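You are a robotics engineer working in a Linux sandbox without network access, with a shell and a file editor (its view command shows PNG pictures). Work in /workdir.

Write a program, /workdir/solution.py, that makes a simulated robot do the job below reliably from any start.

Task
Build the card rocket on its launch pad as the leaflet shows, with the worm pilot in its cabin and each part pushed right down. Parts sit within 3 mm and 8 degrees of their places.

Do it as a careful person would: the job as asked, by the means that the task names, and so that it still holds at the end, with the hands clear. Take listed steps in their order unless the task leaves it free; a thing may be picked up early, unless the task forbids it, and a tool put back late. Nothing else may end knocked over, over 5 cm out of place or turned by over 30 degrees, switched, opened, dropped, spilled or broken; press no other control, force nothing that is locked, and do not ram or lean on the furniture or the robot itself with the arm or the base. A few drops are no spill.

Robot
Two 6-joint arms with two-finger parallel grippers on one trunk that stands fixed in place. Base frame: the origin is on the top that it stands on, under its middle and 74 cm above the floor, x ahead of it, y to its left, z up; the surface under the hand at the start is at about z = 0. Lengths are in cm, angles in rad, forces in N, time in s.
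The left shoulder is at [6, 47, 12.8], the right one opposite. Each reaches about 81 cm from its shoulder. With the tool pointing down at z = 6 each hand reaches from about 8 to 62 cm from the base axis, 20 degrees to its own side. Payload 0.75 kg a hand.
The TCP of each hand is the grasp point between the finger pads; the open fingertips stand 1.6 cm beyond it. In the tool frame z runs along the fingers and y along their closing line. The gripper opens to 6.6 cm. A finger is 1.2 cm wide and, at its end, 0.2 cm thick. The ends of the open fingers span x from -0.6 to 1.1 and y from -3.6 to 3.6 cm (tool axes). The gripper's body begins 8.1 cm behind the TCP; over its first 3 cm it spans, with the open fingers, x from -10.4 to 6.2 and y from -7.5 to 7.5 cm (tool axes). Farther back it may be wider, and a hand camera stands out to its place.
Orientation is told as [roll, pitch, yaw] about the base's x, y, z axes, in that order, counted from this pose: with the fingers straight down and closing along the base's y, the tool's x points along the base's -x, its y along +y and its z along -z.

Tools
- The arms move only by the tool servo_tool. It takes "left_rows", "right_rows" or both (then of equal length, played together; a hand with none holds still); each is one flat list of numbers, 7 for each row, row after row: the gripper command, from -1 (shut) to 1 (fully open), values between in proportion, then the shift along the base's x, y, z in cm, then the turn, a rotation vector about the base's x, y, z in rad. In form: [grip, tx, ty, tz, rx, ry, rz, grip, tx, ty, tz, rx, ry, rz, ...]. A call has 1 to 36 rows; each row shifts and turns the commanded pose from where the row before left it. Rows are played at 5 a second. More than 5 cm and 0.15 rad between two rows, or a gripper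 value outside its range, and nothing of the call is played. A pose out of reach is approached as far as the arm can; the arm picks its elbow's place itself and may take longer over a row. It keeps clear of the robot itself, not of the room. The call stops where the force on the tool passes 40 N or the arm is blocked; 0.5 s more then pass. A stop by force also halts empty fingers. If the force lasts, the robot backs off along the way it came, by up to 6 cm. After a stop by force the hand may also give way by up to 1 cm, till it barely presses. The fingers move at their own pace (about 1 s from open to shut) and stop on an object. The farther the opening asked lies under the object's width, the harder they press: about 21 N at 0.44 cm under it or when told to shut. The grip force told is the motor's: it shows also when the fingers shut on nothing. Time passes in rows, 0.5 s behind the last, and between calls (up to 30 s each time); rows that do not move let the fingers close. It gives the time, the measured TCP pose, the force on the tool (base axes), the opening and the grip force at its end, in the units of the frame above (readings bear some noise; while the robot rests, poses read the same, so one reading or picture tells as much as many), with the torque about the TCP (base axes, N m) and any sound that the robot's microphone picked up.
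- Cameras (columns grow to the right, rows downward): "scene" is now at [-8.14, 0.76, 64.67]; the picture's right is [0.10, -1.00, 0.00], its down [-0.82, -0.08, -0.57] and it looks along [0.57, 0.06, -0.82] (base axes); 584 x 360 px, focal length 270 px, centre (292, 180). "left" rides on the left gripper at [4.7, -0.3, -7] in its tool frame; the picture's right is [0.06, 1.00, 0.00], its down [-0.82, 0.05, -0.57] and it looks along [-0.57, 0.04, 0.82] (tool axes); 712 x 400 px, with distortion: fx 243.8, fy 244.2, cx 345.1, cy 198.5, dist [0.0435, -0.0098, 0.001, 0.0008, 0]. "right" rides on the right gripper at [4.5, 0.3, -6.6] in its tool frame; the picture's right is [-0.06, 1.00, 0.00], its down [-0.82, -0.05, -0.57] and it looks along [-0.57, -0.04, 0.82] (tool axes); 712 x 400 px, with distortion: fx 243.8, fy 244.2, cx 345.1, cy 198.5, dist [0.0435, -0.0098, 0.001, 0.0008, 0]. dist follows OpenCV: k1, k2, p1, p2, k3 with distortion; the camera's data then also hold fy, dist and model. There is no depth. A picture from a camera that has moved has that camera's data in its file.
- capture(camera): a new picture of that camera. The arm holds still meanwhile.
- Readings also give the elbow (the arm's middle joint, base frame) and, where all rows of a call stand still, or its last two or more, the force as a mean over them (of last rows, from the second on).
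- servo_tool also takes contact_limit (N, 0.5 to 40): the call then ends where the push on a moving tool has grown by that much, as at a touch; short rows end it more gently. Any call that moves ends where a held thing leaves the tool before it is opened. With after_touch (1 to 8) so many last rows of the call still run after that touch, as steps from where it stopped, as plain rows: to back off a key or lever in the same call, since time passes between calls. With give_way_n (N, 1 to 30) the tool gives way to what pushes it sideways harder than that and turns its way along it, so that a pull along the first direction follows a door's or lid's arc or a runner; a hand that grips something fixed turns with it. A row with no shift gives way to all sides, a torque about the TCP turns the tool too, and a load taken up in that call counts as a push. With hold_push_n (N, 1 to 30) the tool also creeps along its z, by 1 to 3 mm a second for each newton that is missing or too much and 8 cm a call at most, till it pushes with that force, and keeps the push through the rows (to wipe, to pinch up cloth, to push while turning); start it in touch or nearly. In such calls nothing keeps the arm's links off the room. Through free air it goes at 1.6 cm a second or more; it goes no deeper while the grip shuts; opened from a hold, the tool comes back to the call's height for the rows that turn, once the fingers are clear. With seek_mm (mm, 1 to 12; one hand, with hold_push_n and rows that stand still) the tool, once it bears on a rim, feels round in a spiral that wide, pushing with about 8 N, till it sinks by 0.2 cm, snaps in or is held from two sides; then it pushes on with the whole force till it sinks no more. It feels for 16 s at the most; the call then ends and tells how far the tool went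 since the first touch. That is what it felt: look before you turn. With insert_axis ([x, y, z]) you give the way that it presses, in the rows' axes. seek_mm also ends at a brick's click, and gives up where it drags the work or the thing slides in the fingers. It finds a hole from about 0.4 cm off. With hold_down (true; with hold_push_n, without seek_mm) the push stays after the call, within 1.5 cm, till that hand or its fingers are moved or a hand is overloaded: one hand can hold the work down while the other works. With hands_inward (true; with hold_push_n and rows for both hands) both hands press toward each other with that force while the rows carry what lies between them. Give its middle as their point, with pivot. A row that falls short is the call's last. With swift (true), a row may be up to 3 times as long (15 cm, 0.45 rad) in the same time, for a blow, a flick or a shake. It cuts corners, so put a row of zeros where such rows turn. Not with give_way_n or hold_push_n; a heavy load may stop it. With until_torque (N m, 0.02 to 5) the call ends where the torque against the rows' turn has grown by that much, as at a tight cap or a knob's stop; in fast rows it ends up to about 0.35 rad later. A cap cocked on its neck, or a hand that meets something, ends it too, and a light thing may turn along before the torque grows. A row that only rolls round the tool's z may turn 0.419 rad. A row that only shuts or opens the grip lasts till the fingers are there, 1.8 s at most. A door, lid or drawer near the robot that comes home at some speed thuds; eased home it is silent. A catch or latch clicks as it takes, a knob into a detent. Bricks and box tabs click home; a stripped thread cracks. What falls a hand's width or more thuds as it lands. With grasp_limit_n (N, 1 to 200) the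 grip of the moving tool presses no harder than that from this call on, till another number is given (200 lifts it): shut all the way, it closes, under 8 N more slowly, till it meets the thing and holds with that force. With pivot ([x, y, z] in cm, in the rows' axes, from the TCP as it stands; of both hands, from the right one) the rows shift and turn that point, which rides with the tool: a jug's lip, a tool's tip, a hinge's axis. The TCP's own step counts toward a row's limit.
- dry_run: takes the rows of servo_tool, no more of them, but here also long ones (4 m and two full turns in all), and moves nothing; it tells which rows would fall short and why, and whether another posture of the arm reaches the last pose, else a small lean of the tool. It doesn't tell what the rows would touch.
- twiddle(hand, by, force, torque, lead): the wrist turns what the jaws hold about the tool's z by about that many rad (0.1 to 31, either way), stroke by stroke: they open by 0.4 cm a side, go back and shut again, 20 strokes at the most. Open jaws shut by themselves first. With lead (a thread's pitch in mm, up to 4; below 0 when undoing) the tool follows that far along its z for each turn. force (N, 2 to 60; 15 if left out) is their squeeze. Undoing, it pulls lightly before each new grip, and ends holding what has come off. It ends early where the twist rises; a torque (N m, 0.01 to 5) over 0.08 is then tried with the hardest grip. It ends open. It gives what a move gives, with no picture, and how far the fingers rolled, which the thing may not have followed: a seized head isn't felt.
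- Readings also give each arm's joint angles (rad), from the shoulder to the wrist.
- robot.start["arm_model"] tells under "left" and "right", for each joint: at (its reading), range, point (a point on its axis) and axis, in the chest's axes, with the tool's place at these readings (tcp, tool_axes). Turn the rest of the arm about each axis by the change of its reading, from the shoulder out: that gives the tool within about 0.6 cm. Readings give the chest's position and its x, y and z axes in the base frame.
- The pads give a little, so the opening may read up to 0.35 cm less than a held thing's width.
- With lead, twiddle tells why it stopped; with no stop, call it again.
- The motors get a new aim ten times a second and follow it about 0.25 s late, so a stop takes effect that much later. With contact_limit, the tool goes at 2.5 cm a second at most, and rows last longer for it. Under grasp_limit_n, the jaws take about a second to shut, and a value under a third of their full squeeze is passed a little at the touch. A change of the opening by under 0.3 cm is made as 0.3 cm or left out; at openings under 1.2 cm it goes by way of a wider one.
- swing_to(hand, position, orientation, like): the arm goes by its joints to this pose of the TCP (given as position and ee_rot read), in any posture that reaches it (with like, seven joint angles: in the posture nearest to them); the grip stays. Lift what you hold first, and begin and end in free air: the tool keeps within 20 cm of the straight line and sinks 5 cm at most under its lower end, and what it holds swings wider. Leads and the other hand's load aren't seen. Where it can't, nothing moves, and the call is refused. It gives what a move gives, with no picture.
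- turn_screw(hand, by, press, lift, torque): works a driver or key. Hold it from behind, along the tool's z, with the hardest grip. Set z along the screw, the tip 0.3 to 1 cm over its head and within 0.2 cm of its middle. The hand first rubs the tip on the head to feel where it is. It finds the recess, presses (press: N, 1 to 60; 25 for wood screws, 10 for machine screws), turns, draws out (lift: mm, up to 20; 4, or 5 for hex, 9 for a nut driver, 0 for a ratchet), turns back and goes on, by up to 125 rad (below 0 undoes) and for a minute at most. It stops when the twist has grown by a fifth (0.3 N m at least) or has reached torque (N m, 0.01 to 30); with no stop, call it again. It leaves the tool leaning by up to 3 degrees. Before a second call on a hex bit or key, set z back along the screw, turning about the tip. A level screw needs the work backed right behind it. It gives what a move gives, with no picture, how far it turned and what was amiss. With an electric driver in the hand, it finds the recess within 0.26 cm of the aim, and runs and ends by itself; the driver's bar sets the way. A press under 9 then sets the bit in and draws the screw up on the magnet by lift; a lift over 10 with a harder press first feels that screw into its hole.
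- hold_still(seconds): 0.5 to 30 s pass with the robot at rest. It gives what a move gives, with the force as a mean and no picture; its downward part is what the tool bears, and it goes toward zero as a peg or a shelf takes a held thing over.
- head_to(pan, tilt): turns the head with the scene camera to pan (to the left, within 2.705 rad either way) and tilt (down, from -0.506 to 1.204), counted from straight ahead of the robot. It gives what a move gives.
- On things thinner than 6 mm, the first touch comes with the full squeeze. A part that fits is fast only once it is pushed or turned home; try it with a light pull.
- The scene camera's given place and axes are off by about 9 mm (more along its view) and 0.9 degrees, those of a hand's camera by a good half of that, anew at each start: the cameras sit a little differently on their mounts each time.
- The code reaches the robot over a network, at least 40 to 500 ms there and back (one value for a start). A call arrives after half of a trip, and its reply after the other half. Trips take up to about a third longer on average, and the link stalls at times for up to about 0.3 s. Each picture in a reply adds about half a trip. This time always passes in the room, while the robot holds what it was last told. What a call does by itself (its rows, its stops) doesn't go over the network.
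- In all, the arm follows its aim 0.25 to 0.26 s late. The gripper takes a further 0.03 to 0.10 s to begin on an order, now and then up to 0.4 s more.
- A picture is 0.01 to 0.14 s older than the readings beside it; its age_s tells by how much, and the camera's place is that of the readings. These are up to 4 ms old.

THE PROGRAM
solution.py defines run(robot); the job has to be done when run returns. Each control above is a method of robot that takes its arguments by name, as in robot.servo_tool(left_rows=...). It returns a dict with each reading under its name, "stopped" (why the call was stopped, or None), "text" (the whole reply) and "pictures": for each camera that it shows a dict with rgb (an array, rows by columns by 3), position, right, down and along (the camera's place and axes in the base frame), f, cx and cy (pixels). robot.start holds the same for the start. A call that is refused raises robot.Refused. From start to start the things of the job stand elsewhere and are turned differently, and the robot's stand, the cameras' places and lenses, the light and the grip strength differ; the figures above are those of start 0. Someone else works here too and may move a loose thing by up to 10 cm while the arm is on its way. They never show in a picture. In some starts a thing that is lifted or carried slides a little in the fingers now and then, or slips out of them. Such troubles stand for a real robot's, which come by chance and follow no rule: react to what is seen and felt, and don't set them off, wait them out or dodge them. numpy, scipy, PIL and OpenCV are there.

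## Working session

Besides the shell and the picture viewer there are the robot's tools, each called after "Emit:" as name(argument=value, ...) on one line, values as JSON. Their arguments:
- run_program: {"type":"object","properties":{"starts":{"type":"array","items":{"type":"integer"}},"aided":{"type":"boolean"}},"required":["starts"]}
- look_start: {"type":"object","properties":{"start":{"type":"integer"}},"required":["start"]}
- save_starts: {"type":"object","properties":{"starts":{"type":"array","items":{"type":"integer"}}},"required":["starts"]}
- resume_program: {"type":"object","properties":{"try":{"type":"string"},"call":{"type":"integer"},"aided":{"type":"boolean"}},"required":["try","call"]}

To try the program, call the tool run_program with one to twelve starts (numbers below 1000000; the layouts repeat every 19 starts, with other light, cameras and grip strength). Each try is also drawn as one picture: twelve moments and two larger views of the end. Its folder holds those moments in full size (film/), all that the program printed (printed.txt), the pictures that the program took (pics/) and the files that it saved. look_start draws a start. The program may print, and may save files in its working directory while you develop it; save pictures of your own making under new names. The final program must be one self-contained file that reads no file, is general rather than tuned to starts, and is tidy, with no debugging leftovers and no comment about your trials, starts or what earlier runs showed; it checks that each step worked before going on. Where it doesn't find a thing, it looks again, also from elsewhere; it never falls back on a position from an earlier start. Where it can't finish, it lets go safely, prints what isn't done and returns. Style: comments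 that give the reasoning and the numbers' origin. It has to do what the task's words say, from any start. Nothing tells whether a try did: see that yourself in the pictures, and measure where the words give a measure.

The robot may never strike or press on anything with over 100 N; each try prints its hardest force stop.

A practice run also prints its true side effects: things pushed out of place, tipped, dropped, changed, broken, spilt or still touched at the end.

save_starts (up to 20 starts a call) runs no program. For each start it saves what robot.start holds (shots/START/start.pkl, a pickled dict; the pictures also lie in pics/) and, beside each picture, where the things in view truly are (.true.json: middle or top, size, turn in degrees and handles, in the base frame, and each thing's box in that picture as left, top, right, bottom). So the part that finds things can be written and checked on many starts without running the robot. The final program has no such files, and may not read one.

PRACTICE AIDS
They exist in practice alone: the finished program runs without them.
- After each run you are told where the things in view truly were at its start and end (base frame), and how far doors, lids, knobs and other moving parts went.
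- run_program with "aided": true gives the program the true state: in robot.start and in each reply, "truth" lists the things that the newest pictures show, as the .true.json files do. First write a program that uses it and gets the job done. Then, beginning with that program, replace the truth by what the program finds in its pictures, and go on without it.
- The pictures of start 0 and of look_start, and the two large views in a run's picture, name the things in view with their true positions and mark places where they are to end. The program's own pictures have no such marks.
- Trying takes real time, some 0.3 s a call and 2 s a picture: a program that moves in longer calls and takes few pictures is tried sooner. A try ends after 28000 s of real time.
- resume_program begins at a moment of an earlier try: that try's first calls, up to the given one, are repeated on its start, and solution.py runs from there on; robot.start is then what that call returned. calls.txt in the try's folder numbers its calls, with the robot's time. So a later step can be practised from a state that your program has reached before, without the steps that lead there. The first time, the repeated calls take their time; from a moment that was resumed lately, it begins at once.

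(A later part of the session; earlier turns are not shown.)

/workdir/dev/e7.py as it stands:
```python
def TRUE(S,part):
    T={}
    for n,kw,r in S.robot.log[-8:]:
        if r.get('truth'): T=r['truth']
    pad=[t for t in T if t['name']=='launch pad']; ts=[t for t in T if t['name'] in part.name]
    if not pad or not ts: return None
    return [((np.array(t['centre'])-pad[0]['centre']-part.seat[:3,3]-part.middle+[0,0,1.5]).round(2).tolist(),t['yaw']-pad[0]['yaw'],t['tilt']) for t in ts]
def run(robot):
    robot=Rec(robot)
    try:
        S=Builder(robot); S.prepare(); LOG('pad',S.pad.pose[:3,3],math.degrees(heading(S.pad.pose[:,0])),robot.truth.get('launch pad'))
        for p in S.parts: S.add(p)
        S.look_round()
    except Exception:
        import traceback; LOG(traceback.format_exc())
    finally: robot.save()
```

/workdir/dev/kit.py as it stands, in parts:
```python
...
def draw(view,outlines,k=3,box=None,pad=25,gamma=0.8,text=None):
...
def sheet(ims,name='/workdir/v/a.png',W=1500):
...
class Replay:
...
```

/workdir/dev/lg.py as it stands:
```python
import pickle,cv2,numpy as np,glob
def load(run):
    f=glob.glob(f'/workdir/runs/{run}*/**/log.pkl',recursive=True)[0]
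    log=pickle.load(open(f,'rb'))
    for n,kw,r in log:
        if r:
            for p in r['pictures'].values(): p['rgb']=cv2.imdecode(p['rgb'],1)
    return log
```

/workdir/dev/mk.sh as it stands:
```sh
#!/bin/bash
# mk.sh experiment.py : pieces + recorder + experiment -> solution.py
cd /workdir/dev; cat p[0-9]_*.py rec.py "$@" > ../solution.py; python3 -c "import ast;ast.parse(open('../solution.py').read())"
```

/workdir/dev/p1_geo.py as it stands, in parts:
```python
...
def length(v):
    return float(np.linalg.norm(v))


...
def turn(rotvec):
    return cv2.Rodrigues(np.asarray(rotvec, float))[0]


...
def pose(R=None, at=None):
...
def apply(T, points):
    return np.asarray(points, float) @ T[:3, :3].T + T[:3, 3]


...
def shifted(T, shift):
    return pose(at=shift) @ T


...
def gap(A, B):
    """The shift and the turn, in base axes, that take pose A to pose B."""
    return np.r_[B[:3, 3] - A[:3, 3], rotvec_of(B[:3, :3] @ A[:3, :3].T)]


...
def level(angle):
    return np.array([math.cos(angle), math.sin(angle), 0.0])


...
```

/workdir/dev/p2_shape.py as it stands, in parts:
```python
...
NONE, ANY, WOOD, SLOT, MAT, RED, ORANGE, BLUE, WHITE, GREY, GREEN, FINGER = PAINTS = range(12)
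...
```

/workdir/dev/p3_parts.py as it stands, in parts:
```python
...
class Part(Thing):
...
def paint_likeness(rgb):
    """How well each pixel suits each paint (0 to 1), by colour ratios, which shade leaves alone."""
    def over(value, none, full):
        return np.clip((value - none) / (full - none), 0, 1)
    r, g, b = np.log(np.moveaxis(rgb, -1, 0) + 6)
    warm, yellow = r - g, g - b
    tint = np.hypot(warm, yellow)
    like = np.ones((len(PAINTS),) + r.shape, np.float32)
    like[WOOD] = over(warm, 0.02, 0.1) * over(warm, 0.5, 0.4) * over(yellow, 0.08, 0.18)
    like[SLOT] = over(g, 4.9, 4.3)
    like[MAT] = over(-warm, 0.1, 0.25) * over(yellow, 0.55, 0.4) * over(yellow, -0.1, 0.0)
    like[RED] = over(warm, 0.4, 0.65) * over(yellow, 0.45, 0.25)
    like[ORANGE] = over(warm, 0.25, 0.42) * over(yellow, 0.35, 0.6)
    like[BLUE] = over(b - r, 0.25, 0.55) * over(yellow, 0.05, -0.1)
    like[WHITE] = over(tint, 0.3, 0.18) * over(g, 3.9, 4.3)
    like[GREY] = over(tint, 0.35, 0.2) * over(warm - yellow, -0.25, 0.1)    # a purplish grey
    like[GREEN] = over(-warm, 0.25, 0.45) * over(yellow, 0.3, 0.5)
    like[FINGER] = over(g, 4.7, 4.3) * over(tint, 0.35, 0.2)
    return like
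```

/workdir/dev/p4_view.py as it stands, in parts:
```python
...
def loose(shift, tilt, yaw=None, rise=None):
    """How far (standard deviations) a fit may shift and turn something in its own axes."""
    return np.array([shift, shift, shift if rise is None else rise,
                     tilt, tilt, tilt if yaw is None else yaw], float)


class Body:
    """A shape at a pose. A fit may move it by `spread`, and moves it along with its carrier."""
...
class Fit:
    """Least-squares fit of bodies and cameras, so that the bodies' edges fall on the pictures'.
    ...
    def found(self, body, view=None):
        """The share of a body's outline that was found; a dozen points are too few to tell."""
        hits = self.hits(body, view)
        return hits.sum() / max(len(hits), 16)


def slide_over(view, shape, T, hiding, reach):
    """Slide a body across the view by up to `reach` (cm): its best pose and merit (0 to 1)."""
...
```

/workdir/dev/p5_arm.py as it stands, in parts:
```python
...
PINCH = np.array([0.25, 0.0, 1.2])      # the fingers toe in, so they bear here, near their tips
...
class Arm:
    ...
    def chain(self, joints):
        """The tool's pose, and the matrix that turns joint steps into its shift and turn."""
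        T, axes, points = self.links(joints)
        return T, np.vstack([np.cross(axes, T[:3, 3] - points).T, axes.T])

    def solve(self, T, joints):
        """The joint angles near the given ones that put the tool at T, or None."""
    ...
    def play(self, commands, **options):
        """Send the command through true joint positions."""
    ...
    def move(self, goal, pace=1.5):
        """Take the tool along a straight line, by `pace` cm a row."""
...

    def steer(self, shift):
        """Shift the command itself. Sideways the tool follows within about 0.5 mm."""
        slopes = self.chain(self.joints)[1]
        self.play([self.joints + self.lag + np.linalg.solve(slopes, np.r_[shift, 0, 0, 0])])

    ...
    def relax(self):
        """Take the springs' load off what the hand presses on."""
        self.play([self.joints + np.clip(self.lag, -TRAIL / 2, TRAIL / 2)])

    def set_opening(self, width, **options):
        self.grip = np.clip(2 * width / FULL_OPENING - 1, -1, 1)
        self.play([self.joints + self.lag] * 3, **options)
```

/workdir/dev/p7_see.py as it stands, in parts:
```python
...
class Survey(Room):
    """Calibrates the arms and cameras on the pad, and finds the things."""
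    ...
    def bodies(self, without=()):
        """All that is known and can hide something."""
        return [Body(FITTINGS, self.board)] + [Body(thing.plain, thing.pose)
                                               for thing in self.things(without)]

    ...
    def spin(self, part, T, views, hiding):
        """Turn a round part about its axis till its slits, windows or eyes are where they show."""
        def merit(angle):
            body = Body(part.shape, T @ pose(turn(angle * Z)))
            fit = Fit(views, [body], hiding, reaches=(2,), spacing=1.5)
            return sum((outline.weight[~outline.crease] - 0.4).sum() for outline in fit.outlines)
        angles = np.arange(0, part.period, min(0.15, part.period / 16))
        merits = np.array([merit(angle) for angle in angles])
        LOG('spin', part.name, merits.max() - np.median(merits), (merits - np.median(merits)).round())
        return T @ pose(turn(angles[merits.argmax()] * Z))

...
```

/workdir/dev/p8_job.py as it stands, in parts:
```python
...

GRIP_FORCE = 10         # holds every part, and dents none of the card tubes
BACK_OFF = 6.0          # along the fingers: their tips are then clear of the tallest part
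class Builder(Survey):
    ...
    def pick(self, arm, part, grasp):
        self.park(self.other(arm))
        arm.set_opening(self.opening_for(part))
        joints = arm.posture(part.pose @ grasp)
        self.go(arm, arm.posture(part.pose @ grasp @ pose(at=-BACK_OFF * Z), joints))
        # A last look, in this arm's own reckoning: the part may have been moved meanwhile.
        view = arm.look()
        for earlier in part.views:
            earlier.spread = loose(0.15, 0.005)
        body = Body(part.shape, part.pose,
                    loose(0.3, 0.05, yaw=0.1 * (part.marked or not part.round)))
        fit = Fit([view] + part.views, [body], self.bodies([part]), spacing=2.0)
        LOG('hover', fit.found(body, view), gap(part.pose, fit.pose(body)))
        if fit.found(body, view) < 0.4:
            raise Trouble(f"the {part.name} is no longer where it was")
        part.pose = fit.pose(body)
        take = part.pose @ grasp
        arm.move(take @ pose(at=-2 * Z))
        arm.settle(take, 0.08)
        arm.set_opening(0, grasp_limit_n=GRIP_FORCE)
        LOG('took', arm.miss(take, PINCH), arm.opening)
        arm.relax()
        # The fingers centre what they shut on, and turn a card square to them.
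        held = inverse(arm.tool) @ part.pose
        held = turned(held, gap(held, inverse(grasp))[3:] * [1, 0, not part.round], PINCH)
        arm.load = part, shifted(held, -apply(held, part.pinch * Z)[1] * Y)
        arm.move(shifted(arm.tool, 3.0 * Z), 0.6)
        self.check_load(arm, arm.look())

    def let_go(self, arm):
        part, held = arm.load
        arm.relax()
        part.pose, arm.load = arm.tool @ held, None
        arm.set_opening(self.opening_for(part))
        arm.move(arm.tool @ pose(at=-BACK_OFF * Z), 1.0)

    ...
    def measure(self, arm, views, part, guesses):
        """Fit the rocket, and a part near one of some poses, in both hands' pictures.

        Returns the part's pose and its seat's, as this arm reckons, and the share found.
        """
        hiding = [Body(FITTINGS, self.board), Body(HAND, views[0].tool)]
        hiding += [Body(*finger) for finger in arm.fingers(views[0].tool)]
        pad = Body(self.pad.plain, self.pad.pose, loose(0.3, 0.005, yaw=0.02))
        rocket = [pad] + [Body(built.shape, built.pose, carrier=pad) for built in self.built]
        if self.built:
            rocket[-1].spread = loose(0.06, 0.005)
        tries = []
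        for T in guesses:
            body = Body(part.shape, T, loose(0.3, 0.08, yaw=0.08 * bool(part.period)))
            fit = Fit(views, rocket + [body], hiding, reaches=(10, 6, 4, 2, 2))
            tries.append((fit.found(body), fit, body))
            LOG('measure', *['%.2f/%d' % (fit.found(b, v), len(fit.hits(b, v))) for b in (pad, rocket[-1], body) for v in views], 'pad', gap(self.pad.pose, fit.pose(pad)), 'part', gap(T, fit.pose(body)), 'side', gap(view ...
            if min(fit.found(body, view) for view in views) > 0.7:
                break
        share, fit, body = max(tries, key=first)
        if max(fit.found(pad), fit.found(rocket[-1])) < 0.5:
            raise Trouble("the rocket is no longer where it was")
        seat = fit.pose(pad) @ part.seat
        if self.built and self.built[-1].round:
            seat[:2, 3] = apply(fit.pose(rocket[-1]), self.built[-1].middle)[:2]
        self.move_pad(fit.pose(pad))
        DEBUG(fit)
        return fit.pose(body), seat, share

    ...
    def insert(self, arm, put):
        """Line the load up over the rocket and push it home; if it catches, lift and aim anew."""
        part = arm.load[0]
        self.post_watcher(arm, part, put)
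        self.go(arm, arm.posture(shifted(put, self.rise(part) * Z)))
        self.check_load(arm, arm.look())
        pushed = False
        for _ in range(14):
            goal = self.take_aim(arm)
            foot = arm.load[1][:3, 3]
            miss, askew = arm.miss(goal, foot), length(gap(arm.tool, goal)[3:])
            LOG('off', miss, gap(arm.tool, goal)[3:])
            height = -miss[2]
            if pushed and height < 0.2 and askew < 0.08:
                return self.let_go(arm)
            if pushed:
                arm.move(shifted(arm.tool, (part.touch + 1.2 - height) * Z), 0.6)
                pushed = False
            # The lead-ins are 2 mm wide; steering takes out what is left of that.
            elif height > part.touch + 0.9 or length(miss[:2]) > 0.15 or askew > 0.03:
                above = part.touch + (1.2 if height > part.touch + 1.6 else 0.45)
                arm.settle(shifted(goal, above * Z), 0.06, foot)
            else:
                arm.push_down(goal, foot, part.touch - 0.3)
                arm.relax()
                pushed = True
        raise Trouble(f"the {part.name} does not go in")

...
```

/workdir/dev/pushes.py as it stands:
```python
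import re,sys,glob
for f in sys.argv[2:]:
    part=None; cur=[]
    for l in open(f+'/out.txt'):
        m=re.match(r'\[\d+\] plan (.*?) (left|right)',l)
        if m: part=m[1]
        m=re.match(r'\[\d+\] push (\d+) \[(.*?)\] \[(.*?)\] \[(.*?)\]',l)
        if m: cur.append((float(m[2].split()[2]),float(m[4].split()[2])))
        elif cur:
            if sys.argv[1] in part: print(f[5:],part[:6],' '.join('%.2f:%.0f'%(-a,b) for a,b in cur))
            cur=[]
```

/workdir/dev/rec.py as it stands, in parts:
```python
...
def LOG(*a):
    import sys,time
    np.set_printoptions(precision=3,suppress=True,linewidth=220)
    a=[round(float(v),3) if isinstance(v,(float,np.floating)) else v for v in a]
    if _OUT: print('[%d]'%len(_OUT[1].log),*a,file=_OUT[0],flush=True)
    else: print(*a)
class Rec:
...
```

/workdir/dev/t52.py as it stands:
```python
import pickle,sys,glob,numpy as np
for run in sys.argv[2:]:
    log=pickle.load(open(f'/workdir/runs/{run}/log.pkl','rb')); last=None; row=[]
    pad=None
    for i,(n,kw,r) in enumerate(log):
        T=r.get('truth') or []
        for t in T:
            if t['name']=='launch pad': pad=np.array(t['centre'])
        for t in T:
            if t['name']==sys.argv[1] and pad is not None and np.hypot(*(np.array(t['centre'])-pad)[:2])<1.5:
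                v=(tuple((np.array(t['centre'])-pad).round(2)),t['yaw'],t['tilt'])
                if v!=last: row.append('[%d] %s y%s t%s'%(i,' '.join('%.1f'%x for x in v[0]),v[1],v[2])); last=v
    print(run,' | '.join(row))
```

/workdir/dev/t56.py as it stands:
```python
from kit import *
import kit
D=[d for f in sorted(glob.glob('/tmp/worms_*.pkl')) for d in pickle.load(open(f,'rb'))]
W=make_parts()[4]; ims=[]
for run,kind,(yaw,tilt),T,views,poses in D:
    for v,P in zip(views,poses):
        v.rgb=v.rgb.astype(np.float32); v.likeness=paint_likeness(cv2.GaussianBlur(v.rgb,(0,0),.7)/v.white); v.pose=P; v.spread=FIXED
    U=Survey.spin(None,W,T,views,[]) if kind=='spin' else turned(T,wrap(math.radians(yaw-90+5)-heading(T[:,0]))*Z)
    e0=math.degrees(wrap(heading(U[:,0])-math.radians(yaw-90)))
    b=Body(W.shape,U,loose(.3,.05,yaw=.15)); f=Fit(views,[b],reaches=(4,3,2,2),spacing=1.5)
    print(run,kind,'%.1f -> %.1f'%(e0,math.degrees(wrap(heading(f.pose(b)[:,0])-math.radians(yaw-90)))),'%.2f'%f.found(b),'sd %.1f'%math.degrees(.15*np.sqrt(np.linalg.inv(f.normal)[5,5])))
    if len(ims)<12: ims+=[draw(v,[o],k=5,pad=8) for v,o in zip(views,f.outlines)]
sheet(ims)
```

```bash
cd /workdir/dev; python3 - <<'E'
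s=open('p5_arm.py').read()
a=s.index("    def steer(self, shift):"); b=s.index("    def set_opening(")
new='''    def steer(self, *shifts, twists=(0,)):
        """Shift the command itself, and twist it about z. Sideways the tool follows to 0.5 mm."""
        slopes = self.chain(self.joints)[1]
        self.play([self.joints + self.lag + np.linalg.solve(slopes, np.r_[shift, twist * Z])
                   for shift, twist in zip(shifts, twists)])

    def miss(self, goal, point):
        return apply(goal, point) - apply(self.tool, point)

    def settle(self, goal, within, point=PINCH):
        """Bring a point of the tool down on its goal, never up: the shoulder has 2 cm of slack."""
        self.move(shifted(goal, np.clip(-self.miss(goal, point)[2], 0.25, 0.8) * Z), 0.6)
        for _ in range(10):
            miss = self.miss(goal, point)
            miss[2] = np.clip(miss[2], -0.3, 0)
            if length(miss * [1, 1, 0.4]) < within:
                break
            self.steer(miss)
        LOG('settled', self.miss(goal, point), gap(self.tool, goal)[3:])

    def wiggle(self, radius, twist):
        """Once round a small circle, twisting to and fro, so that what has caught slips in."""
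        angles = np.linspace(0, 2 * math.pi, 13)
        self.steer(*[radius * level(a) for a in angles], 0 * Z,
                   twists=np.r_[twist * np.sin(2 * angles), 0])

    def push_down(self, goal, point, guided, wiggle=None):
        """Go down till a goal is reached or the way is blocked, then ease off.

        Below the height `guided` the work itself leads the tool, so it is hardly steered.
        """
        stalled, easy, miss = 0, self.lag, self.miss(goal, point)
        for _ in range(40):
            self.steer((1.0 if -miss[2] > guided else 0.3) * miss * [1, 1, 0] - 0.3 * Z)
            before, miss = miss, self.miss(goal, point)
            # The joints stick for some steps in free air too, but then the force reads under
            # 5 N. Each step against something solid adds about 3 N.
            if self.force[2] < 5:
                easy = self.lag
            stalled = 0 if miss[2] - before[2] > 0.08 else stalled + (self.force[2] >= 5)
            LOG('push', stalled, miss, gap(self.tool, goal)[3:], self.force)
            if miss[2] > (-0.15 if stalled else 0.2) or stalled > 2 or self.force[2] > 16:
                break
            if stalled and wiggle:
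                self.wiggle(*wiggle)
                LOG('push', 9, self.miss(goal, point), gap(self.tool, goal)[3:], self.force)
        self.play([self.joints + easy])

'''
open('p5_arm.py','w').write(s[:a]+new+s[b:])
s=open('p8_job.py').read()
s=s.replace("        arm.relax()\n        # The fingers centre","        # The fingers centre").replace("        arm.relax()\n        part.pose, arm.load","        part.pose, arm.load")
s=s.replace("""                arm.push_down(goal, foot, part.touch - 0.3)
                arm.relax()
""","""                arm.push_down(goal, foot, part.touch - 0.3,
                              wiggle=(0.3, 0.04) if part.round else (0.6, 0))
""")
s=s.replace("GRIP_FORCE = 10 ","GRIP_FORCE = 200 ")
s=s.replace("""        share, fit, body = max(tries, key=first)
        if max(""","""        share, fit, body = max(tries, key=first)
        views[1].pose = fit.pose(views[1])
        if part.period > math.pi:       # the pilot's face may not have shown before
            body.pose = self.spin(part, fit.pose(body), views, hiding + rocket)
            fit = Fit(views, rocket + [body], hiding, reaches=(4, 2, 2))
        if max(""")
open('p8_job.py','w').write(s)
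s=open('p7_see.py').read()
s=s.replace("outline.weight[~outline.crease] - 0.4","outline.weight[~outline.crease] - 0.2").replace("(merits - np.median(merits)).round())","(merits - np.median(merits)).round().astype(int).tolist())")
open('p7_see.py','w').write(s)
s=open('p3_parts.py').read()
s=s.replace("like[GREEN] = over(-warm, 0.25, 0.45)","like[GREEN] = over(-warm, 0.12, 0.35)")
open('p3_parts.py','w').write(s)
E
python3 t56.py | cut -c1-200; sed -i "s/if m: cur.append((float(m\[2\].split()\[2\]),float(m\[4\].split()\[2\])))/if m: cur.append((float(m[2].split()[2]),float(m[4].split()[2]),'W'*(m[1]=='9')))/; s/'%.2f:%.0f'%(-a,b) for a,b in cur/'%s%.2f:%.0f'%(c,-a,b) for a,b,c in cur/" pushes.py; ./mk.sh e7.py
```

```text
spin worm pilot 36.257 [36, 21, 10, -2, 1, 0, -5, -18, -26, -24, -24, -20, -20, -16, -17, -18, -14, -15, -5, -7, -12, -8, -2, 0, -2, -1, 3, 11, 14, 18, 20, 12, 12, 18, 23, 22, 22, 29, 26, 22, 24, 32]
019_start0 spin 1.5 -> 0.3 0.85 sd 1.8
019_start0 measure 5.0 -> 0.9 0.64 sd 0.8
019_start0 measure 5.0 -> 0.7 0.62 sd 0.8
019_start0 measure 5.0 -> 1.2 0.41 sd 0.9
019_start0 measure 5.0 -> 1.4 0.70 sd 1.4
spin worm pilot 31.761 [24, 6, -10, -12, 0, -2, -14, -22, -28, -30, -24, -32, -26, -24, -19, -20, -21, -22, -13, -12, -12, -7, -8, 1, 6, 5, 6, 5, 7, 10, 9, 1, 1, 0, 5, 12, 14, 1, 1, 1, 13, 32]
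019_start6 spin -1.5 -> 2.0 0.87 sd 1.7
019_start6 measure 5.0 -> -0.8 0.65 sd 1.0
019_start6 measure 5.0 -> -0.9 0.60 sd 0.9
019_start6 measure 5.0 -> -1.5 0.46 sd 0.9
019_start6 measure 5.0 -> -2.9 0.64 sd 1.4
spin worm pilot 31.589 [27, 24, 21, 22, 32, 29, 22, 21, 18, 22, 18, 20, 12, 3, 0, -1, 1, -5, -9, -15, -16, -14, -14, -13, -16, -12, -11, -4, -4, -4, -2, -3, 0, -4, -5, -6, -5, 4, 9, 7, 10, 23]
019_start16 spin -2.3 -> -0.4 0.78 sd 3.6
019_start16 measure 5.0 -> 4.5 0.70 sd 1.4
019_start16 measure 5.0 -> 3.7 0.70 sd 1.4
019_start16 measure 5.0 -> 4.3 0.60 sd 1.4
019_start16 measure 5.0 -> 2.0 0.67 sd 2.2
```

```bash
cd /workdir/dev; python3 - <<'E'
s=open('p7_see.py').read()
old=s[s.index("        def merit(angle):"):s.index("        angles = np.arange(0, part.period")]
new='''        paints = sorted([part.paint, WHITE if part.paint == GREEN else ANY])

        def merit(angle):
            body = Body(part.shape, T @ pose(turn(angle * Z)))
            fit = Fit(views, [body], hiding, reaches=(2,), spacing=1.5)
            return sum((outline.weight[(np.sort(outline.paints) == paints).all(1)] - 0.2).sum()
                       for outline in fit.outlines)
'''
s=s.replace(old,new).replace("(merits - np.median(merits)).round()","merits.round()")
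open('p7_see.py','w').write(s)
E
sed -i "s/U=Survey.spin(None,W,T,views,\[\]) if kind=='spin' else/U=Survey.spin(None,W,T,views,[]) if True else/" t56.py; python3 t56.py | cut -c1-200
```

```text
spin worm pilot 19.122 [18, 10, -1, -3, 6, 7, 0, -8, -12, -11, -13, -13, -13, -12, -10, -9, -8, -8, -7, -5, -4, -4, -2, -2, -2, -1, -1, 0, 0, 0, 0, 0, 0, 0, 0, 0, 2, 3, 0, 0, 6, 15]
019_start0 spin 1.5 -> 0.3 0.85 sd 1.8
spin worm pilot 31.233 [20, 27, -7, -9, -6, 13, 9, -6, -9, -10, -10, -8, -5, -5, -3, -3, -2, -2, -2, 0, 0, -1, -1, -1, -2, -3, -3, -4, -4, -4, -6, -7, -5, -6, -7, -8, -7, 6, 5, -8, -8, -3]
019_start0 measure 3.9 -> 0.9 0.64 sd 0.8
spin worm pilot 30.281 [20, 25, -7, -9, -8, 11, 9, -6, -10, -10, -10, -8, -6, -5, -3, -3, -3, -2, -2, 0, -1, -1, -1, -2, -2, -2, -4, -4, -5, -5, -6, -7, -7, -7, -8, -8, -7, 3, 4, -10, -11, -5]
019_start0 measure 3.7 -> 0.6 0.62 sd 0.8
spin worm pilot 29.349 [25, 20, -6, -10, -7, 16, 7, -5, -9, -10, -10, -8, -6, -5, -3, -3, -3, -2, -1, 0, -1, -1, -2, -2, -2, -3, -4, -4, -5, -5, -6, -7, -7, -7, -8, -7, -7, 5, -2, -10, -9, -3]
019_start0 measure -4.2 -> 0.9 0.42 sd 0.9
spin worm pilot 26.82 [25, 23, 2, -6, 0, 9, 11, -3, -6, -8, -7, -5, -5, -3, -2, -2, -2, -1, 0, 0, 2, 0, -1, -2, -2, -2, -2, -4, -5, -6, -7, -7, -8, -8, -8, -6, -2, 4, 2, -6, -5, 6]
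019_start0 measure -3.5 -> 1.1 0.70 sd 1.4
spin worm pilot 23.857 [23, 12, -4, -2, 9, 9, -1, -9, -12, -12, -10, -10, -9, -8, -7, -6, -5, -5, -3, -2, -2, -2, -1, 0, 0, 0, 0, 0, 0, 0, 0, -1, -1, -1, -2, 1, 4, 7, 3, 0, 6, 21]
019_start6 spin 6.1 -> 3.1 0.86 sd 1.7
spin worm pilot 12.958 [9, -1, -9, -13, -12, 3, -8, -13, -15, -13, -12, -11, -10, -9, -7, -4, -3, -3, -2, -2, 0, 0, 0, 1, -1, -1, -2, -3, -3, -3, -4, -5, -6, -7, -9, -7, -7, -3, -4, -8, -7, -4]
019_start6 measure -2.7 -> -1.0 0.65 sd 0.9
spin worm pilot 13.137 [9, 1, -8, -12, -14, 2, -9, -13, -15, -13, -12, -11, -10, -10, -7, -5, -2, -3, -3, -3, -1, 0, 0, 0, -1, -2, -2, -3, -3, -4, -4, -5, -6, -7, -8, -8, -6, -2, -1, -7, -7, -3]
019_start6 measure -3.3 -> -1.2 0.60 sd 0.9
spin worm pilot 19.312 [15, 3, -9, -12, -10, 9, -6, -13, -15, -14, -12, -11, -11, -10, -7, -4, -3, -3, -2, -1, 0, 1, 0, 0, -1, -2, -2, -3, -3, -4, -4, -5, -6, -7, -7, -7, -7, -4, -4, -7, -7, -1]
019_start6 measure -3.3 -> -1.7 0.46 sd 1.0
spin worm pilot 23.479 [22, 11, 2, -5, 4, 8, -1, -8, -9, -9, -8, -8, -8, -6, -5, -2, -2, -1, -2, -1, 0, 1, 1, 5, -1, -2, -2, -3, -1, -4, -4, -5, -6, -7, -7, -5, -2, 4, 3, -1, 1, 11]
019_start6 measure -2.8 -> -3.4 0.65 sd 1.5
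spin worm pilot 8.506 [0, 0, 0, 0, 3, 3, 1, -1, -2, 0, -2, -1, -5, -7, -8, -9, -9, -9, -10, -9, -10, -10, -11, -12, -10, -11, -12, -12, -11, -9, -8, -8, -7, -6, -5, -4, -3, -2, -2, -2, -2, -1]
019_start16 spin -2.3 -> -0.4 0.78 sd 3.6
spin worm pilot 12.543 [-3, -4, 3, 6, 8, 0, 0, 1, 2, 0, 0, 0, 0, 0, 0, -1, -2, -3, -4, -5, -6, -8, -9, -10, -12, -15, -15, -18, -20, -21, -20, -21, -23, -23, -21, -18, -16, -15, -12, -6, -3, 2]
019_start16 measure 1.4 -> 3.1 0.65 sd 1.4
spin worm pilot 13.453 [6, -1, 3, 8, 9, 8, 1, 5, 3, 0, 0, 0, 0, 0, 0, -1, -2, -3, -4, -4, -6, -9, -9, -10, -11, -15, -16, -17, -19, -20, -20, -20, -21, -23, -21, -18, -17, -15, -13, -9, -1, 4]
019_start16 measure 0.1 -> 3.5 0.71 sd 1.4
spin worm pilot 14.038 [2, 0, 3, 7, 10, 6, 1, 2, 3, 0, 0, 0, 0, 0, 0, -1, -1, -3, -4, -4, -6, -7, -9, -10, -11, -14, -15, -17, -20, -20, -20, -20, -21, -23, -22, -18, -17, -15, -12, -9, -2, 4]
019_start16 measure 0.7 -> 4.1 0.58 sd 1.5
spin worm pilot 6.53 [1, 2, 1, 4, 7, 4, 5, 3, 3, 2, 1, 0, 0, 0, 0, 2, 1, 0, 0, 1, -1, 1, 0, -1, -3, -6, -8, -8, -10, -14, -12, -13, -14, -12, -13, -12, -11, -9, -7, -2, -3, 0]
019_start16 measure 2.6 -> 0.5 0.68 sd 2.4
```

```bash
cd /workdir/dev; ./mk.sh e7.py
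```

```text
(no output)
```

Emit:
run_program(starts=[0,2,16,12], aided=true)

```text
start 0: the program ran to its end; ended at 455 s after 306 calls; force stops 0; side effects: rocket fin orange is still touched; rocket fin red is still touched; picture: runs/020_start0/film.png
truly, at the start (base frame, cm): launch pad middle [33.6, -0.2, 2.4], turned -89.0 degrees; fin card middle [20.0, 7.6, 3.6], turned -89.0 degrees; fin card middle [20.3, -8.4, 3.6], turned -89.0 degrees; slit tube middle [28.9, 25.3, 4.0], turned 72.0 degrees; cabin deck middle [43.2, -14.8, 2.7], turned -12.0 degrees; worm pilot middle [23.5, -16.3, 3.4], turned -116.0 degrees; cabin tube middle [37.4, 16.4, 4.1], turned 19.0 degrees; nose cone middle [32.4, -21.4, 4.2], turned -157.0 degrees; rocket project board middle [41.1, -0.1, 1.2], turned -89.0 degrees; rocket leaflet middle [57.0, 0.2, 14.2], turned -89.0 degrees
truly, at the end (base frame, cm): launch pad middle [33.2, -1.1, 2.4], turned -83.0 degrees; fin card middle [33.1, -1.1, 5.4], turned -83.0 degrees; fin card middle [33.1, -1.1, 6.3], turned -173.0 degrees; slit tube middle [28.9, 25.3, 4.0], turned 72.0 degrees; cabin deck middle [43.2, -14.8, 2.7], turned -12.0 degrees; worm pilot middle [23.5, -16.3, 3.4], turned -116.0 degrees; cabin tube middle [37.4, 16.4, 4.1], turned 19.0 degrees; nose cone middle [32.4, -21.4, 4.2], turned -157.0 degrees; rocket project board middle [41.2, 0.0, 1.2], turned -89.0 degrees; rocket leaflet middle [57.0, 0.2, 14.2], turned -89.0 degrees

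start 2: the program ran to its end; ended at 273 s after 179 calls; force stops 0; side effects: rocket tube is still touched; picture: runs/020_start2/film.png
truly, at the start (base frame, cm): launch pad middle [38.7, -2.5, 2.4], turned -90.0 degrees; fin card middle [25.2, 5.5, 3.6], turned -90.0 degrees; fin card middle [25.2, -10.5, 3.6], turned -90.0 degrees; slit tube middle [32.5, 25.0, 3.6], turned 55.0 degrees; cabin deck middle [25.6, -26.6, 2.3], turned -163.0 degrees; worm pilot middle [32.4, -21.0, 3.4], turned 100.0 degrees; cabin tube middle [41.9, 14.9, 4.1], turned -101.0 degrees; nose cone middle [38.6, -23.8, 4.2], turned 101.0 degrees; rocket project board middle [46.2, -2.5, 1.2], turned -90.0 degrees; rocket leaflet middle [62.1, -2.5, 14.2], turned -90.0 degrees
truly, at the end (base frame, cm): launch pad middle [38.7, -2.7, 2.4], turned -89.0 degrees; fin card middle [38.7, -2.7, 5.4], turned -89.0 degrees; fin card middle [38.7, -2.7, 5.4], turned -179.0 degrees; slit tube middle [32.6, 25.0, 6.8], turned 54.0 degrees; cabin deck middle [25.6, -26.6, 2.3], turned -163.0 degrees; worm pilot middle [32.4, -21.0, 3.4], turned 100.0 degrees; cabin tube middle [41.9, 14.9, 4.1], turned -101.0 degrees; nose cone middle [38.6, -23.8, 4.2], turned 101.0 degrees; rocket project board middle [46.2, -2.5, 1.2], turned -90.0 degrees; rocket leaflet middle [62.1, -2.5, 14.2], turned -90.0 degrees; blue tape gun middle [31.3, 67.7, 2.9], turned 5.0 degrees

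start 16: the program ran to its end; ended at 713 s after 517 calls; force stops 0; side effects: none; picture: runs/020_start16/film.png
truly, at the start (base frame, cm): launch pad middle [27.7, -6.2, 2.4], turned 138.0 degrees; fin card middle [13.8, 2.5, 3.6], turned -88.0 degrees; fin card middle [14.4, -13.5, 3.6], turned -88.0 degrees; slit tube middle [30.9, 12.1, 4.5], turned 167.0 degrees; cabin deck middle [36.0, -26.3, 2.7], turned -125.0 degrees; worm pilot middle [18.4, -24.5, 3.4], turned 172.0 degrees; cabin tube middle [27.4, 24.2, 3.2], turned -50.0 degrees; nose cone middle [27.4, -24.5, 4.2], turned 4.0 degrees; rocket leaflet middle [50.9, -4.2, 14.2], turned -88.0 degrees; rocket project board middle [35.1, -4.8, 1.2], turned -88.0 degrees
truly, at the end (base frame, cm): launch pad middle [27.6, -6.1, 2.4], turned 140.0 degrees; fin card middle [27.6, -6.2, 5.4], turned -40.0 degrees; fin card middle [27.6, -6.1, 5.4], turned -130.0 degrees; slit tube middle [27.6, -6.1, 8.4], turned 140.0 degrees; cabin deck middle [27.6, -6.2, 12.3], turned -135.0 degrees; worm pilot middle [27.6, -6.3, 15.5], turned -37.0 degrees; cabin tube middle [27.6, -6.2, 16.2], turned -43.0 degrees; nose cone middle [27.6, -6.2, 21.5], turned 59.0 degrees; rocket project board middle [35.1, -4.8, 1.2], turned -88.0 degrees; rocket leaflet middle [50.9, -4.2, 14.2], turned -88.0 degrees; blue tape gun middle [21.3, 67.7, 2.9], turned 5.0 degrees

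start 12: the program ran to its end; ended at 351 s after 197 calls; force stops 0; side effects: none; picture: runs/020_start12/film.png
truly, at the start (base frame, cm): launch pad middle [33.4, -1.3, 2.4], turned -81.0 degrees; fin card middle [18.8, 4.5, 3.6], turned -81.0 degrees; fin card middle [21.2, -11.3, 3.6], turned -81.0 degrees; slit tube middle [26.2, 20.0, 4.5], turned -144.0 degrees; cabin deck middle [42.4, -24.6, 2.3], turned 99.0 degrees; worm pilot middle [33.7, -16.1, 3.4], turned -175.0 degrees; cabin tube middle [27.4, 12.3, 4.1], turned -167.0 degrees; nose cone middle [34.0, -21.5, 4.2], turned 15.0 degrees; rocket project board middle [40.8, -0.2, 1.2], turned -81.0 degrees; rocket leaflet middle [56.4, 2.2, 14.2], turned -81.0 degrees
truly, at the end (base frame, cm): launch pad middle [33.3, -1.3, 2.4], turned -81.0 degrees; fin card middle [33.3, -1.3, 5.4], turned -81.0 degrees; fin card middle [33.3, -1.3, 5.4], turned -171.0 degrees; slit tube middle [26.2, 20.0, 4.5], turned -144.0 degrees; cabin deck middle [42.4, -24.6, 2.3], turned 99.0 degrees; worm pilot middle [33.7, -16.1, 3.4], turned -175.0 degrees; cabin tube middle [27.4, 12.3, 4.1], turned -167.0 degrees; nose cone middle [34.0, -21.5, 4.2], turned 15.0 degrees; rocket project board middle [40.8, -0.2, 1.2], turned -81.0 degrees; rocket leaflet middle [56.4, 2.2, 14.2], turned -81.0 degrees
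```

```bash
cd /workdir; for s in 0 2 16 12; do echo == $s; grep -E "placed|TROUBLE|NOT|Error|took|in hand" runs/020_start$s/out.txt | cut -c1-170; done; python3 dev/pushes.py "" runs/020_* | cut -c1-330
```

```text
== 0
[53] took [0.022 0.06  0.089] 0.23
[88] placed red fin card 0.878 [-0.017  0.082 -0.031] 0.485 -0.004 [([0.0, 0.1, 0.0], 0.0, 0), ([-13.4, -7.8, -1.8], 0.0, 0)]
[109] took [-0.046 -0.066  0.332] 0.21
[307] TROUBLE the orange fin card does not go in
== 2
[54] took [-0.049  0.092  0.481] 0.21
[91] placed red fin card 0.816 [-0.027 -0.018  0.036] 0.988 -0.124 [([0.0, 0.0, 0.0], 0.0, 0), ([-13.5, -8.0, -1.8], 0.0, 0)]
[108] took [-0.07   0.06   0.051] 0.19
[161] placed orange fin card 0.741 [ 0.027 -0.008  0.015] 0.574 -0.328 [([0.0, 0.0, 0.0], 0.0, 0), ([0.0, 0.0, 0.0], -90.0, 1)]
[178] took [ 0.037 -0.022  0.066] 4.14
[180] TROUBLE the slit tube is not in the fingers
== 16
[49] took [ 0.054 -0.069  0.04 ] 0.23
[83] placed red fin card 0.774 [ 0.02  -0.037 -0.062] 0.671 -0.017 [([0.1, -0.1, 0.0], -180.0, 0), ([-13.3, -7.3, -1.8], -226.0, 0)]
[99] took [0.025 0.026 0.072] 0.19
[147] placed orange fin card 0.599 [0.038 0.005 0.02 ] 0.916 1.201 [([0.0, 0.0, 0.0], -180.0, 0), ([0.0, 0.1, 0.0], -270.0, 0)]
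[164] took [-0.044 -0.074  0.025] 4.35
[166] in hand 0.67 [-0.442  0.022  0.335 -0.003 -0.053 -0.004] 4.35
[170] in hand 0.662 [ 0.047  0.008 -0.026 -0.002  0.007  0.004] 4.35
[234] placed slit tube 0.843 [ 0.035 -0.034 -0.03 ] 0.105 -0.003 [([0.0, -0.1, 0.0], 0.0, 0)]
[251] took [0.065 0.053 0.089] 5.05
[253] in hand 0.718 [ 0.006  0.018  0.07  -0.012  0.002  0.001] 5.05
[257] in hand 0.771 [-0.031 -0.022  0.021  0.008 -0.013 -0.001] 5.05
[294] placed cabin deck 0.874 [ 0.01  -0.043 -0.064] 0.178 0.0 [([0.1, 0.0, -0.05], -277.0, 0)]
[311] took [ 0.075 -0.021  0.182] 1.94
[313] in hand 0.768 [-0.039  0.017  0.176 -0.003 -0.004  0.081] 1.94
[317] in hand 0.841 [ 0.023 -0.001 -0.048 -0.     0.009 -0.016] 1.94
[340] placed worm pilot 0.784 [-0.025 -0.022 -0.13 ] 0.613 -0.332 [([0.0, -0.1, 0.0], -178.0, 0)]
[363] took [ 0.041 -0.07   0.165] 4.33
[365] in hand 0.738 [ 0.009  0.092  0.664 -0.017  0.045  0.002] 4.33
[369] in hand 0.783 [ 0.014 -0.005  0.039  0.001  0.003  0.   ] 4.33
[406] placed cabin tube 0.913 [0.035 0.165 0.006] 1.894 -3.4 [([0.0, -0.1, 0.1], -184.0, 2)]
[423] took [0.115 0.032 0.212] 4.52
[425] in hand 0.84 [ 0.06  -0.009  0.291 -0.005  0.06   0.   ] 4.52
[429] in hand 0.838 [ 0.007  0.043  0.036 -0.009  0.01   0.001] 4.52
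[515] placed nose cone 0.975 [ 0.043 -0.02  -0.105] 0.574 0.0 [([0.0, -0.1, 0.0], -81.0, 0)]
== 12
[49] took [0.041 0.018 0.167] 0.24
[78] placed red fin card 0.846 [-0.057 -0.007  0.02 ] 0.388 -0.217 [([0.0, 0.1, 0.0], 0.0, 1), ([-12.1, -10.0, -1.8], 0.0, 0)]
[95] took [ 0.114 -0.052 -0.031] 0.19
[141] placed orange fin card 0.591 [-0.071  0.08   0.054] 2.032 -1.014 [([0.0, 0.0, 0.0], 0.0, 0), ([0.0, 0.0, 0.0], -90.0, 1)]
[156] TROUBLE the slit tube is not in sight
[170] TROUBLE the slit tube is not in sight
[184] TROUBLE the slit tube is not in sight
[198] TROUBLE the slit tube is not in sight
020_start0 red fi 0.86:1 0.85:1 0.63:5 0.62:5 0.33:6 0.29:8 W-0.03:5 -0.08:7 -0.08:9
020_start0 orange 4.96:2 4.67:1 4.25:1 4.11:2 4.13:1 4.02:2 3.64:1 3.50:1 3.25:2 2.72:2 2.56:1 2.39:3 2.39:7 W2.90:-0 2.61:3 W2.48:3 2.37:10 2.33:11 W2.32:6 2.32:6 W2.17:4 2.14:10 1.95:10 1.68:12 1.48:14 1.46:14 W1.36:13 1.12:12 0.89:15 0.87:15 W0.83:15 0.82:19
020_start0 orange 5.01:0 4.95:2 4.64:2 4.67:3 4.37:2 4.17:2 4.05:3 3.82:3 3.57:3 3.30:3 3.06:3 2.77:3 2.51:4 2.15:3 2.13:7 W1.48:1 1.49:3 1.40:4 1.37:7 W0.73:1 0.72:4 0.73:9 W0.72:5 0.72:11 W0.71:7 0.71:12
020_start0 orange 4.94:2 4.73:3 4.52:4 4.20:3 3.91:2 3.62:3 3.44:3 3.16:3 2.73:3 2.42:3 2.10:2 1.73:3 1.59:2 1.39:3 1.27:6 0.90:6 0.89:12 W0.76:5 0.76:8 0.76:11 W0.76:10 0.77:13 W0.76:13 0.76:16
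020_start0 orange 4.93:3 4.61:3 4.34:3 4.07:4 3.76:3 3.48:2 3.06:4 2.81:4 2.57:3 2.26:4 1.95:3 1.66:4 1.39:4 1.19:3 0.91:3 0.88:10 W0.83:3 0.83:9 W0.82:9 0.82:11
020_start0 orange 4.99:-0 4.97:2 4.57:2 4.20:2 4.15:3 3.90:4 3.65:4 3.35:2 3.10:3 2.77:3 2.49:4 2.06:2 1.88:4 1.56:4 1.26:3 0.92:3 0.88:6 W0.83:4 0.83:8 W0.84:4 0.84:10
020_start12 red fi 1.29:1 0.90:1 0.83:2 0.78:3 0.61:2 0.54:2 0.20:2 0.14:2 0.02:7 0.03:8
020_start12 orange 5.05:2 4.62:2 4.11:2 3.75:1 3.63:2 3.46:1 3.02:1 3.00:1 2.54:2 2.46:2 2.38:1 2.22:2 1.88:2 1.65:2 1.40:2 1.20:2 0.99:2 0.84:3 0.56:4 0.47:2 0.13:2 0.05:4 -0.04:13 -0.05:13
020_start16 red fi 0.86:2 0.76:1 0.72:2 0.39:1 0.18:1 0.17:2 -0.01:5 -0.06:9
020_start16 orange 5.18:2 4.90:2 4.72:2 4.35:2 4.29:3 4.10:2 3.99:4 3.86:3 3.54:4 3.31:3 3.12:3 2.86:3 2.51:4 2.20:4 2.15:10 W1.27:-1 1.27:2 1.26:4 1.16:9 1.07:9 0.48:5 0.23:6 -0.05:6 -0.12:8
020_start16 slit t 3.18:2 2.96:5 2.95:6 W3.37:3 2.96:3 W3.48:2 3.28:3 W3.03:4 2.92:10 2.92:10 W2.89:11 2.88:12 W2.90:8 2.89:13
020_start16 slit t 3.41:0 2.95:3 2.72:11 2.71:11 W2.07:3 1.57:4 1.39:3 1.38:2 1.38:3 1.28:3 0.83:2 0.57:3 0.48:6 0.37:6 -0.03:8 -0.03:11
020_start16 cabin  1.99:0 1.77:3 1.26:3 0.99:3 0.93:2 0.58:3 0.50:3 0.36:3 -0.04:2 -0.06:6
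020_start16 worm p 1.35:4 1.13:3 1.03:4 0.64:2 0.40:4 0.09:3 -0.13:6 -0.16:7
020_start16 cabin  1.61:3 1.19:3 1.09:5 1.08:5 W1.81:1 1.50:3 W1.59:3 1.59:4 W1.20:3 0.84:4 0.79:4 0.67:6 0.25:7 0.09:10 0.00:11 -0.04:12
020_start16 nose c 1.04:4 0.76:5 0.40:5 0.18:5 -0.23:10
020_start2 red fi 1.11:3 1.06:4 0.78:4 0.47:3 0.17:4 0.01:10 -0.00:15
020_start2 orange 4.98:0 4.74:2 4.06:1 3.88:2 3.75:1 3.45:1 3.41:3 3.11:2 3.11:2 2.86:3 2.58:2 2.36:2 2.32:4 2.02:4 1.80:6 1.30:2 1.22:3 1.17:2 0.97:2 0.75:13 0.71:12 W0.32:1 0.24:3 0.09:6 0.04:9
```

```bash
cd /workdir; sed -n '/plan orange/,$p' runs/020_start0/out.txt | grep -E "plan|off|settled" | cut -c1-150 | head -40; sed -n '/placed orange/,$p' runs/020_start12/out.txt | cut -c1-150 | head -32; cd dev; python3 - <<'E'
from kit import *
ims=[]
for run,a in (('020_start2',178),('020_start16',164),('020_start16',363)):
    log=load(run)
    for n,kw,r in log[a:a+4]:
        if n=='capture':
            im=list(r['pictures'].values())[0]['rgb'][::-1,::-1,::-1]; ims.append(cv2.resize(np.ascontiguousarray(im[60:400,230:500]),None,fx=1.8,fy=1.8)); break
    else: print(run,[e[0] for e in log[a:a+4]])
sheet(ims)
E
```

```text
[96] plan orange fin card right 0.057 room 2.043 take [-0.005  0.193 -0.981] put [ 0.195  0.006 -0.981] [-0.981 -0.022 -0.195] 138 1
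[108] settled [ 0.026 -0.06   0.351] [ 0.007 -0.    -0.002]
[117] off [ 0.09   0.047 -6.388] [0.041 0.017 0.007]
[121] settled [-0.019  0.021 -0.002] [-0.002 -0.    -0.002]
[123] off [ 0.02  -0.083 -5.281] [-0.021 -0.006 -0.004]
[158] off [ 0.171 -0.09  -2.088] [ 0.009 -0.383  0.021]
[161] off [ 0.413 -0.248 -6.161] [-0.028 -0.39   0.022]
[172] settled [-0.043 -0.073 -0.013] [-0.014  0.009 -0.014]
[174] off [-0.064 -0.06  -5.231] [-0.017  0.009 -0.014]
[203] off [ 0.078 -0.006 -0.848] [-0.014 -0.035  0.003]
[206] off [ 0.249 -0.129 -5.64 ] [-0.03  -0.036 -0.006]
[213] settled [-0.056 -0.005  0.21 ] [-0.     0.002  0.003]
[215] off [-0.084  0.005 -4.985] [-0.003  0.002  0.001]
[242] off [ 0.219 -0.215 -0.919] [-0.04  -0.009 -0.009]
[245] off [ 0.018 -0.25  -5.8  ] [-0.014  0.008 -0.007]
[252] settled [0.036 0.035 0.199] [-0.003 -0.002  0.007]
[254] off [ 0.035  0.06  -5.014] [-0.005 -0.003  0.006]
[277] off [ 0.128 -0.092 -0.845] [-0.025 -0.003 -0.008]
[280] off [ 0.109  0.096 -5.722] [-0.007 -0.003 -0.008]
[283] settled [-0.005 -0.003 -0.019] [ 0.008  0.002 -0.005]
[285] off [-0.032  0.026 -5.26 ] [ 0.01  -0.004 -0.007]
[141] placed orange fin card 0.591 [-0.071  0.08   0.054] 2.032 -1.014 [([0.0, 0.0, 0.0], 0.0, 0), ([0.0, 0.0, 0.0], -90.0, 1)]
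[144]   there launch pad 0.952 [0.017 0.053 0.   ]
[144]   there slit tube 0.812 [-0.05   0.075  0.036]
[144]   there cabin deck 0.921 [-0.044 -0.107  0.045]
[144]   there worm pilot 0.773 [-0.102 -0.166 -0.013]
[144]   there cabin tube 0.862 [-0.133 -0.011  0.062]
[144]   there nose cone 1.0 [-0.098 -0.06   0.047]
[147] inspect slit tube 0.945 [26.896 19.961  4.412] 0.393
[149] inspect slit tube 0.313 [26.895 19.764  4.409] 0.104
[151]   spot slit tube [30.  21.   2.4] 0.841 [27.234 19.816  4.389]
[154] inspect slit tube 0.942 [26.886 19.962  4.424] 0.327
[156] inspect slit tube 0.455 [26.879 19.853  4.461] 1.649
[156] TROUBLE the slit tube is not in sight
[158]   there launch pad 0.972 [0.015 0.05  0.   ]
[158]   there cabin deck 0.906 [-0.049 -0.114  0.036]
[158]   there worm pilot 0.773 [-0.103 -0.144 -0.01 ]
[158]   there cabin tube 0.831 [-0.131 -0.005  0.068]
[158]   there nose cone 1.0 [-0.089 -0.061  0.045]
[158]   spot slit tube [30.  21.   2.4] 0.841 [27.23  19.822  4.391]
[161] inspect slit tube 0.957 [26.881 19.953  4.428] 0.366
[163] inspect slit tube 0.254 [26.89  19.726  4.409] 0.092
[165]   spot slit tube [30.  21.   2.4] 0.9 [27.233 19.802  4.378]
[168] inspect slit tube 0.941 [26.894 19.953  4.435] 0.376
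[170] inspect slit tube 0.294 [26.91  19.745  4.418] 0.102
[170] TROUBLE the slit tube is not in sight
[172]   there launch pad 0.952 [0.006 0.049 0.   ]
[172]   there cabin deck 0.922 [-0.052 -0.104  0.042]
[172]   there worm pilot 0.8 [-0.063 -0.088 -0.017]
[172]   there cabin tube 0.845 [-0.131 -0.008  0.074]
[172]   there nose cone 1.0 [-0.083 -0.06   0.044]
[172]   spot slit tube [30.  21.   2.4] 0.851 [27.145 19.754  4.536]
[175] inspect slit tube 0.95 [26.889 19.949  4.405] 0.403
```

View /workdir/v/a.png

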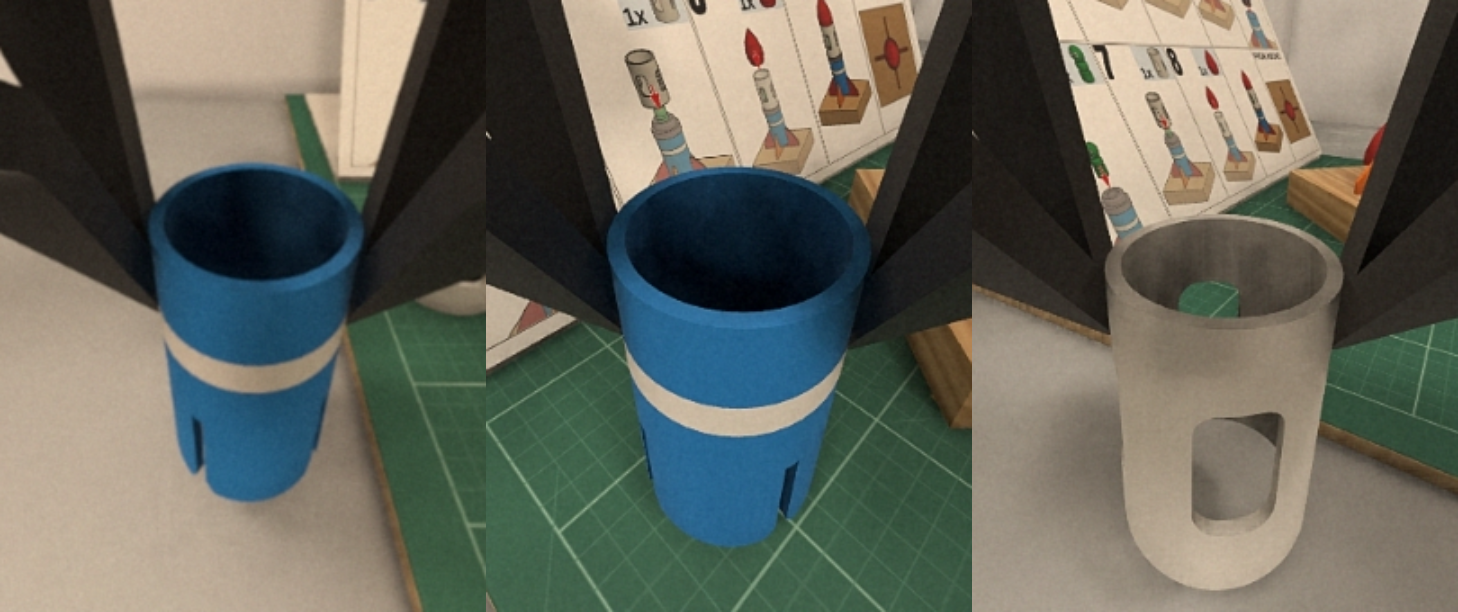

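```bash
cd /workdir/dev; grep -E "calib|^\[[0-9]+\] (left|right|pad|head|fingers) " ../runs/020_start12/out.txt | cut -c1-200; cat > t57.py <<'E'
from kit import *
import kit,os
exec(open('/workdir/dev/e7.py').read(),kit.__dict__)
os.chdir('/tmp'); kit.Rec.save=lambda s:None
R=Replay(load(sys.argv[1])); old=kit.Survey.refit
def refit(S,thing,T,views,*a):
    if len(views)==2 and R.i+1>=int(sys.argv[2]):
        ims=[]
        for v in views:
            b=Body(thing.plain,slide_over(v,thing.plain,T,[],2)[0],loose(.5,.1,yaw=0)); f=Fit([v],[b],S.bodies([thing]),spacing=2)
            print(f.found(b),apply(f.pose(b),thing.middle),f.pose(b)[:3,2],v.read, v.pose[:3,3])
            f=Fit([v],[Body(thing.plain,T)],S.bodies([thing]),reaches=(2,)); ims.append(draw(v,f.outlines,k=3,pad=50))
        sheet(ims); raise SystemExit
    return old(S,thing,T,views,*a)
kit.Survey.refit=refit; kit.run(R)
E
python3 t57.py 020_start12 149
```

```text
[1] fingers left 0.857 [-0.105  0.491  0.386  0.003 -0.015 -0.002]
[1] fingers right 0.992 [-0.003 -0.572  0.237  0.004 -0.001  0.008]
[34] calib 14 [0.076 0.093 0.081 0.007 0.007 0.003] [0.042 0.042 0.041 0.003 0.003 0.001]
[34] left [-0.322 -0.413  0.384  2.045 -2.4    2.404] [-0.136  0.763 -0.282  0.007 -0.016 -0.002]
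[34] right [-1.833 -0.016 -0.062  2.194  1.61   1.487] [-0.106 -0.569  0.236  0.005  0.01   0.008]
[34] head 0.94 0.754 [ 0.463 -0.079  0.169  0.004 -0.004 -0.021]
[34] pad [33.843 -1.662  0.9  ] 97.659 {'name': 'launch pad', 'centre': [33.4, -1.3, 2.4], 'size': [15.0, 15.0, 3.0], 'yaw': -81.0, 'tilt': 0, 'foot_top_z': [0.9, 3.9]}
0.9448818897637795 [26.896 19.961  4.412] [0.006 0.004 1.   ] [ 1.358 -0.246  2.216 -0.575  1.123  1.426] [13.621 21.39  18.776]
0.9175257731958762 [26.899 19.747  4.38 ] [ 0.001 -0.001  1.   ] [ 0.771 -0.202  2.161  0.179  1.01  -0.678] [24.718 28.491 19.024]
```

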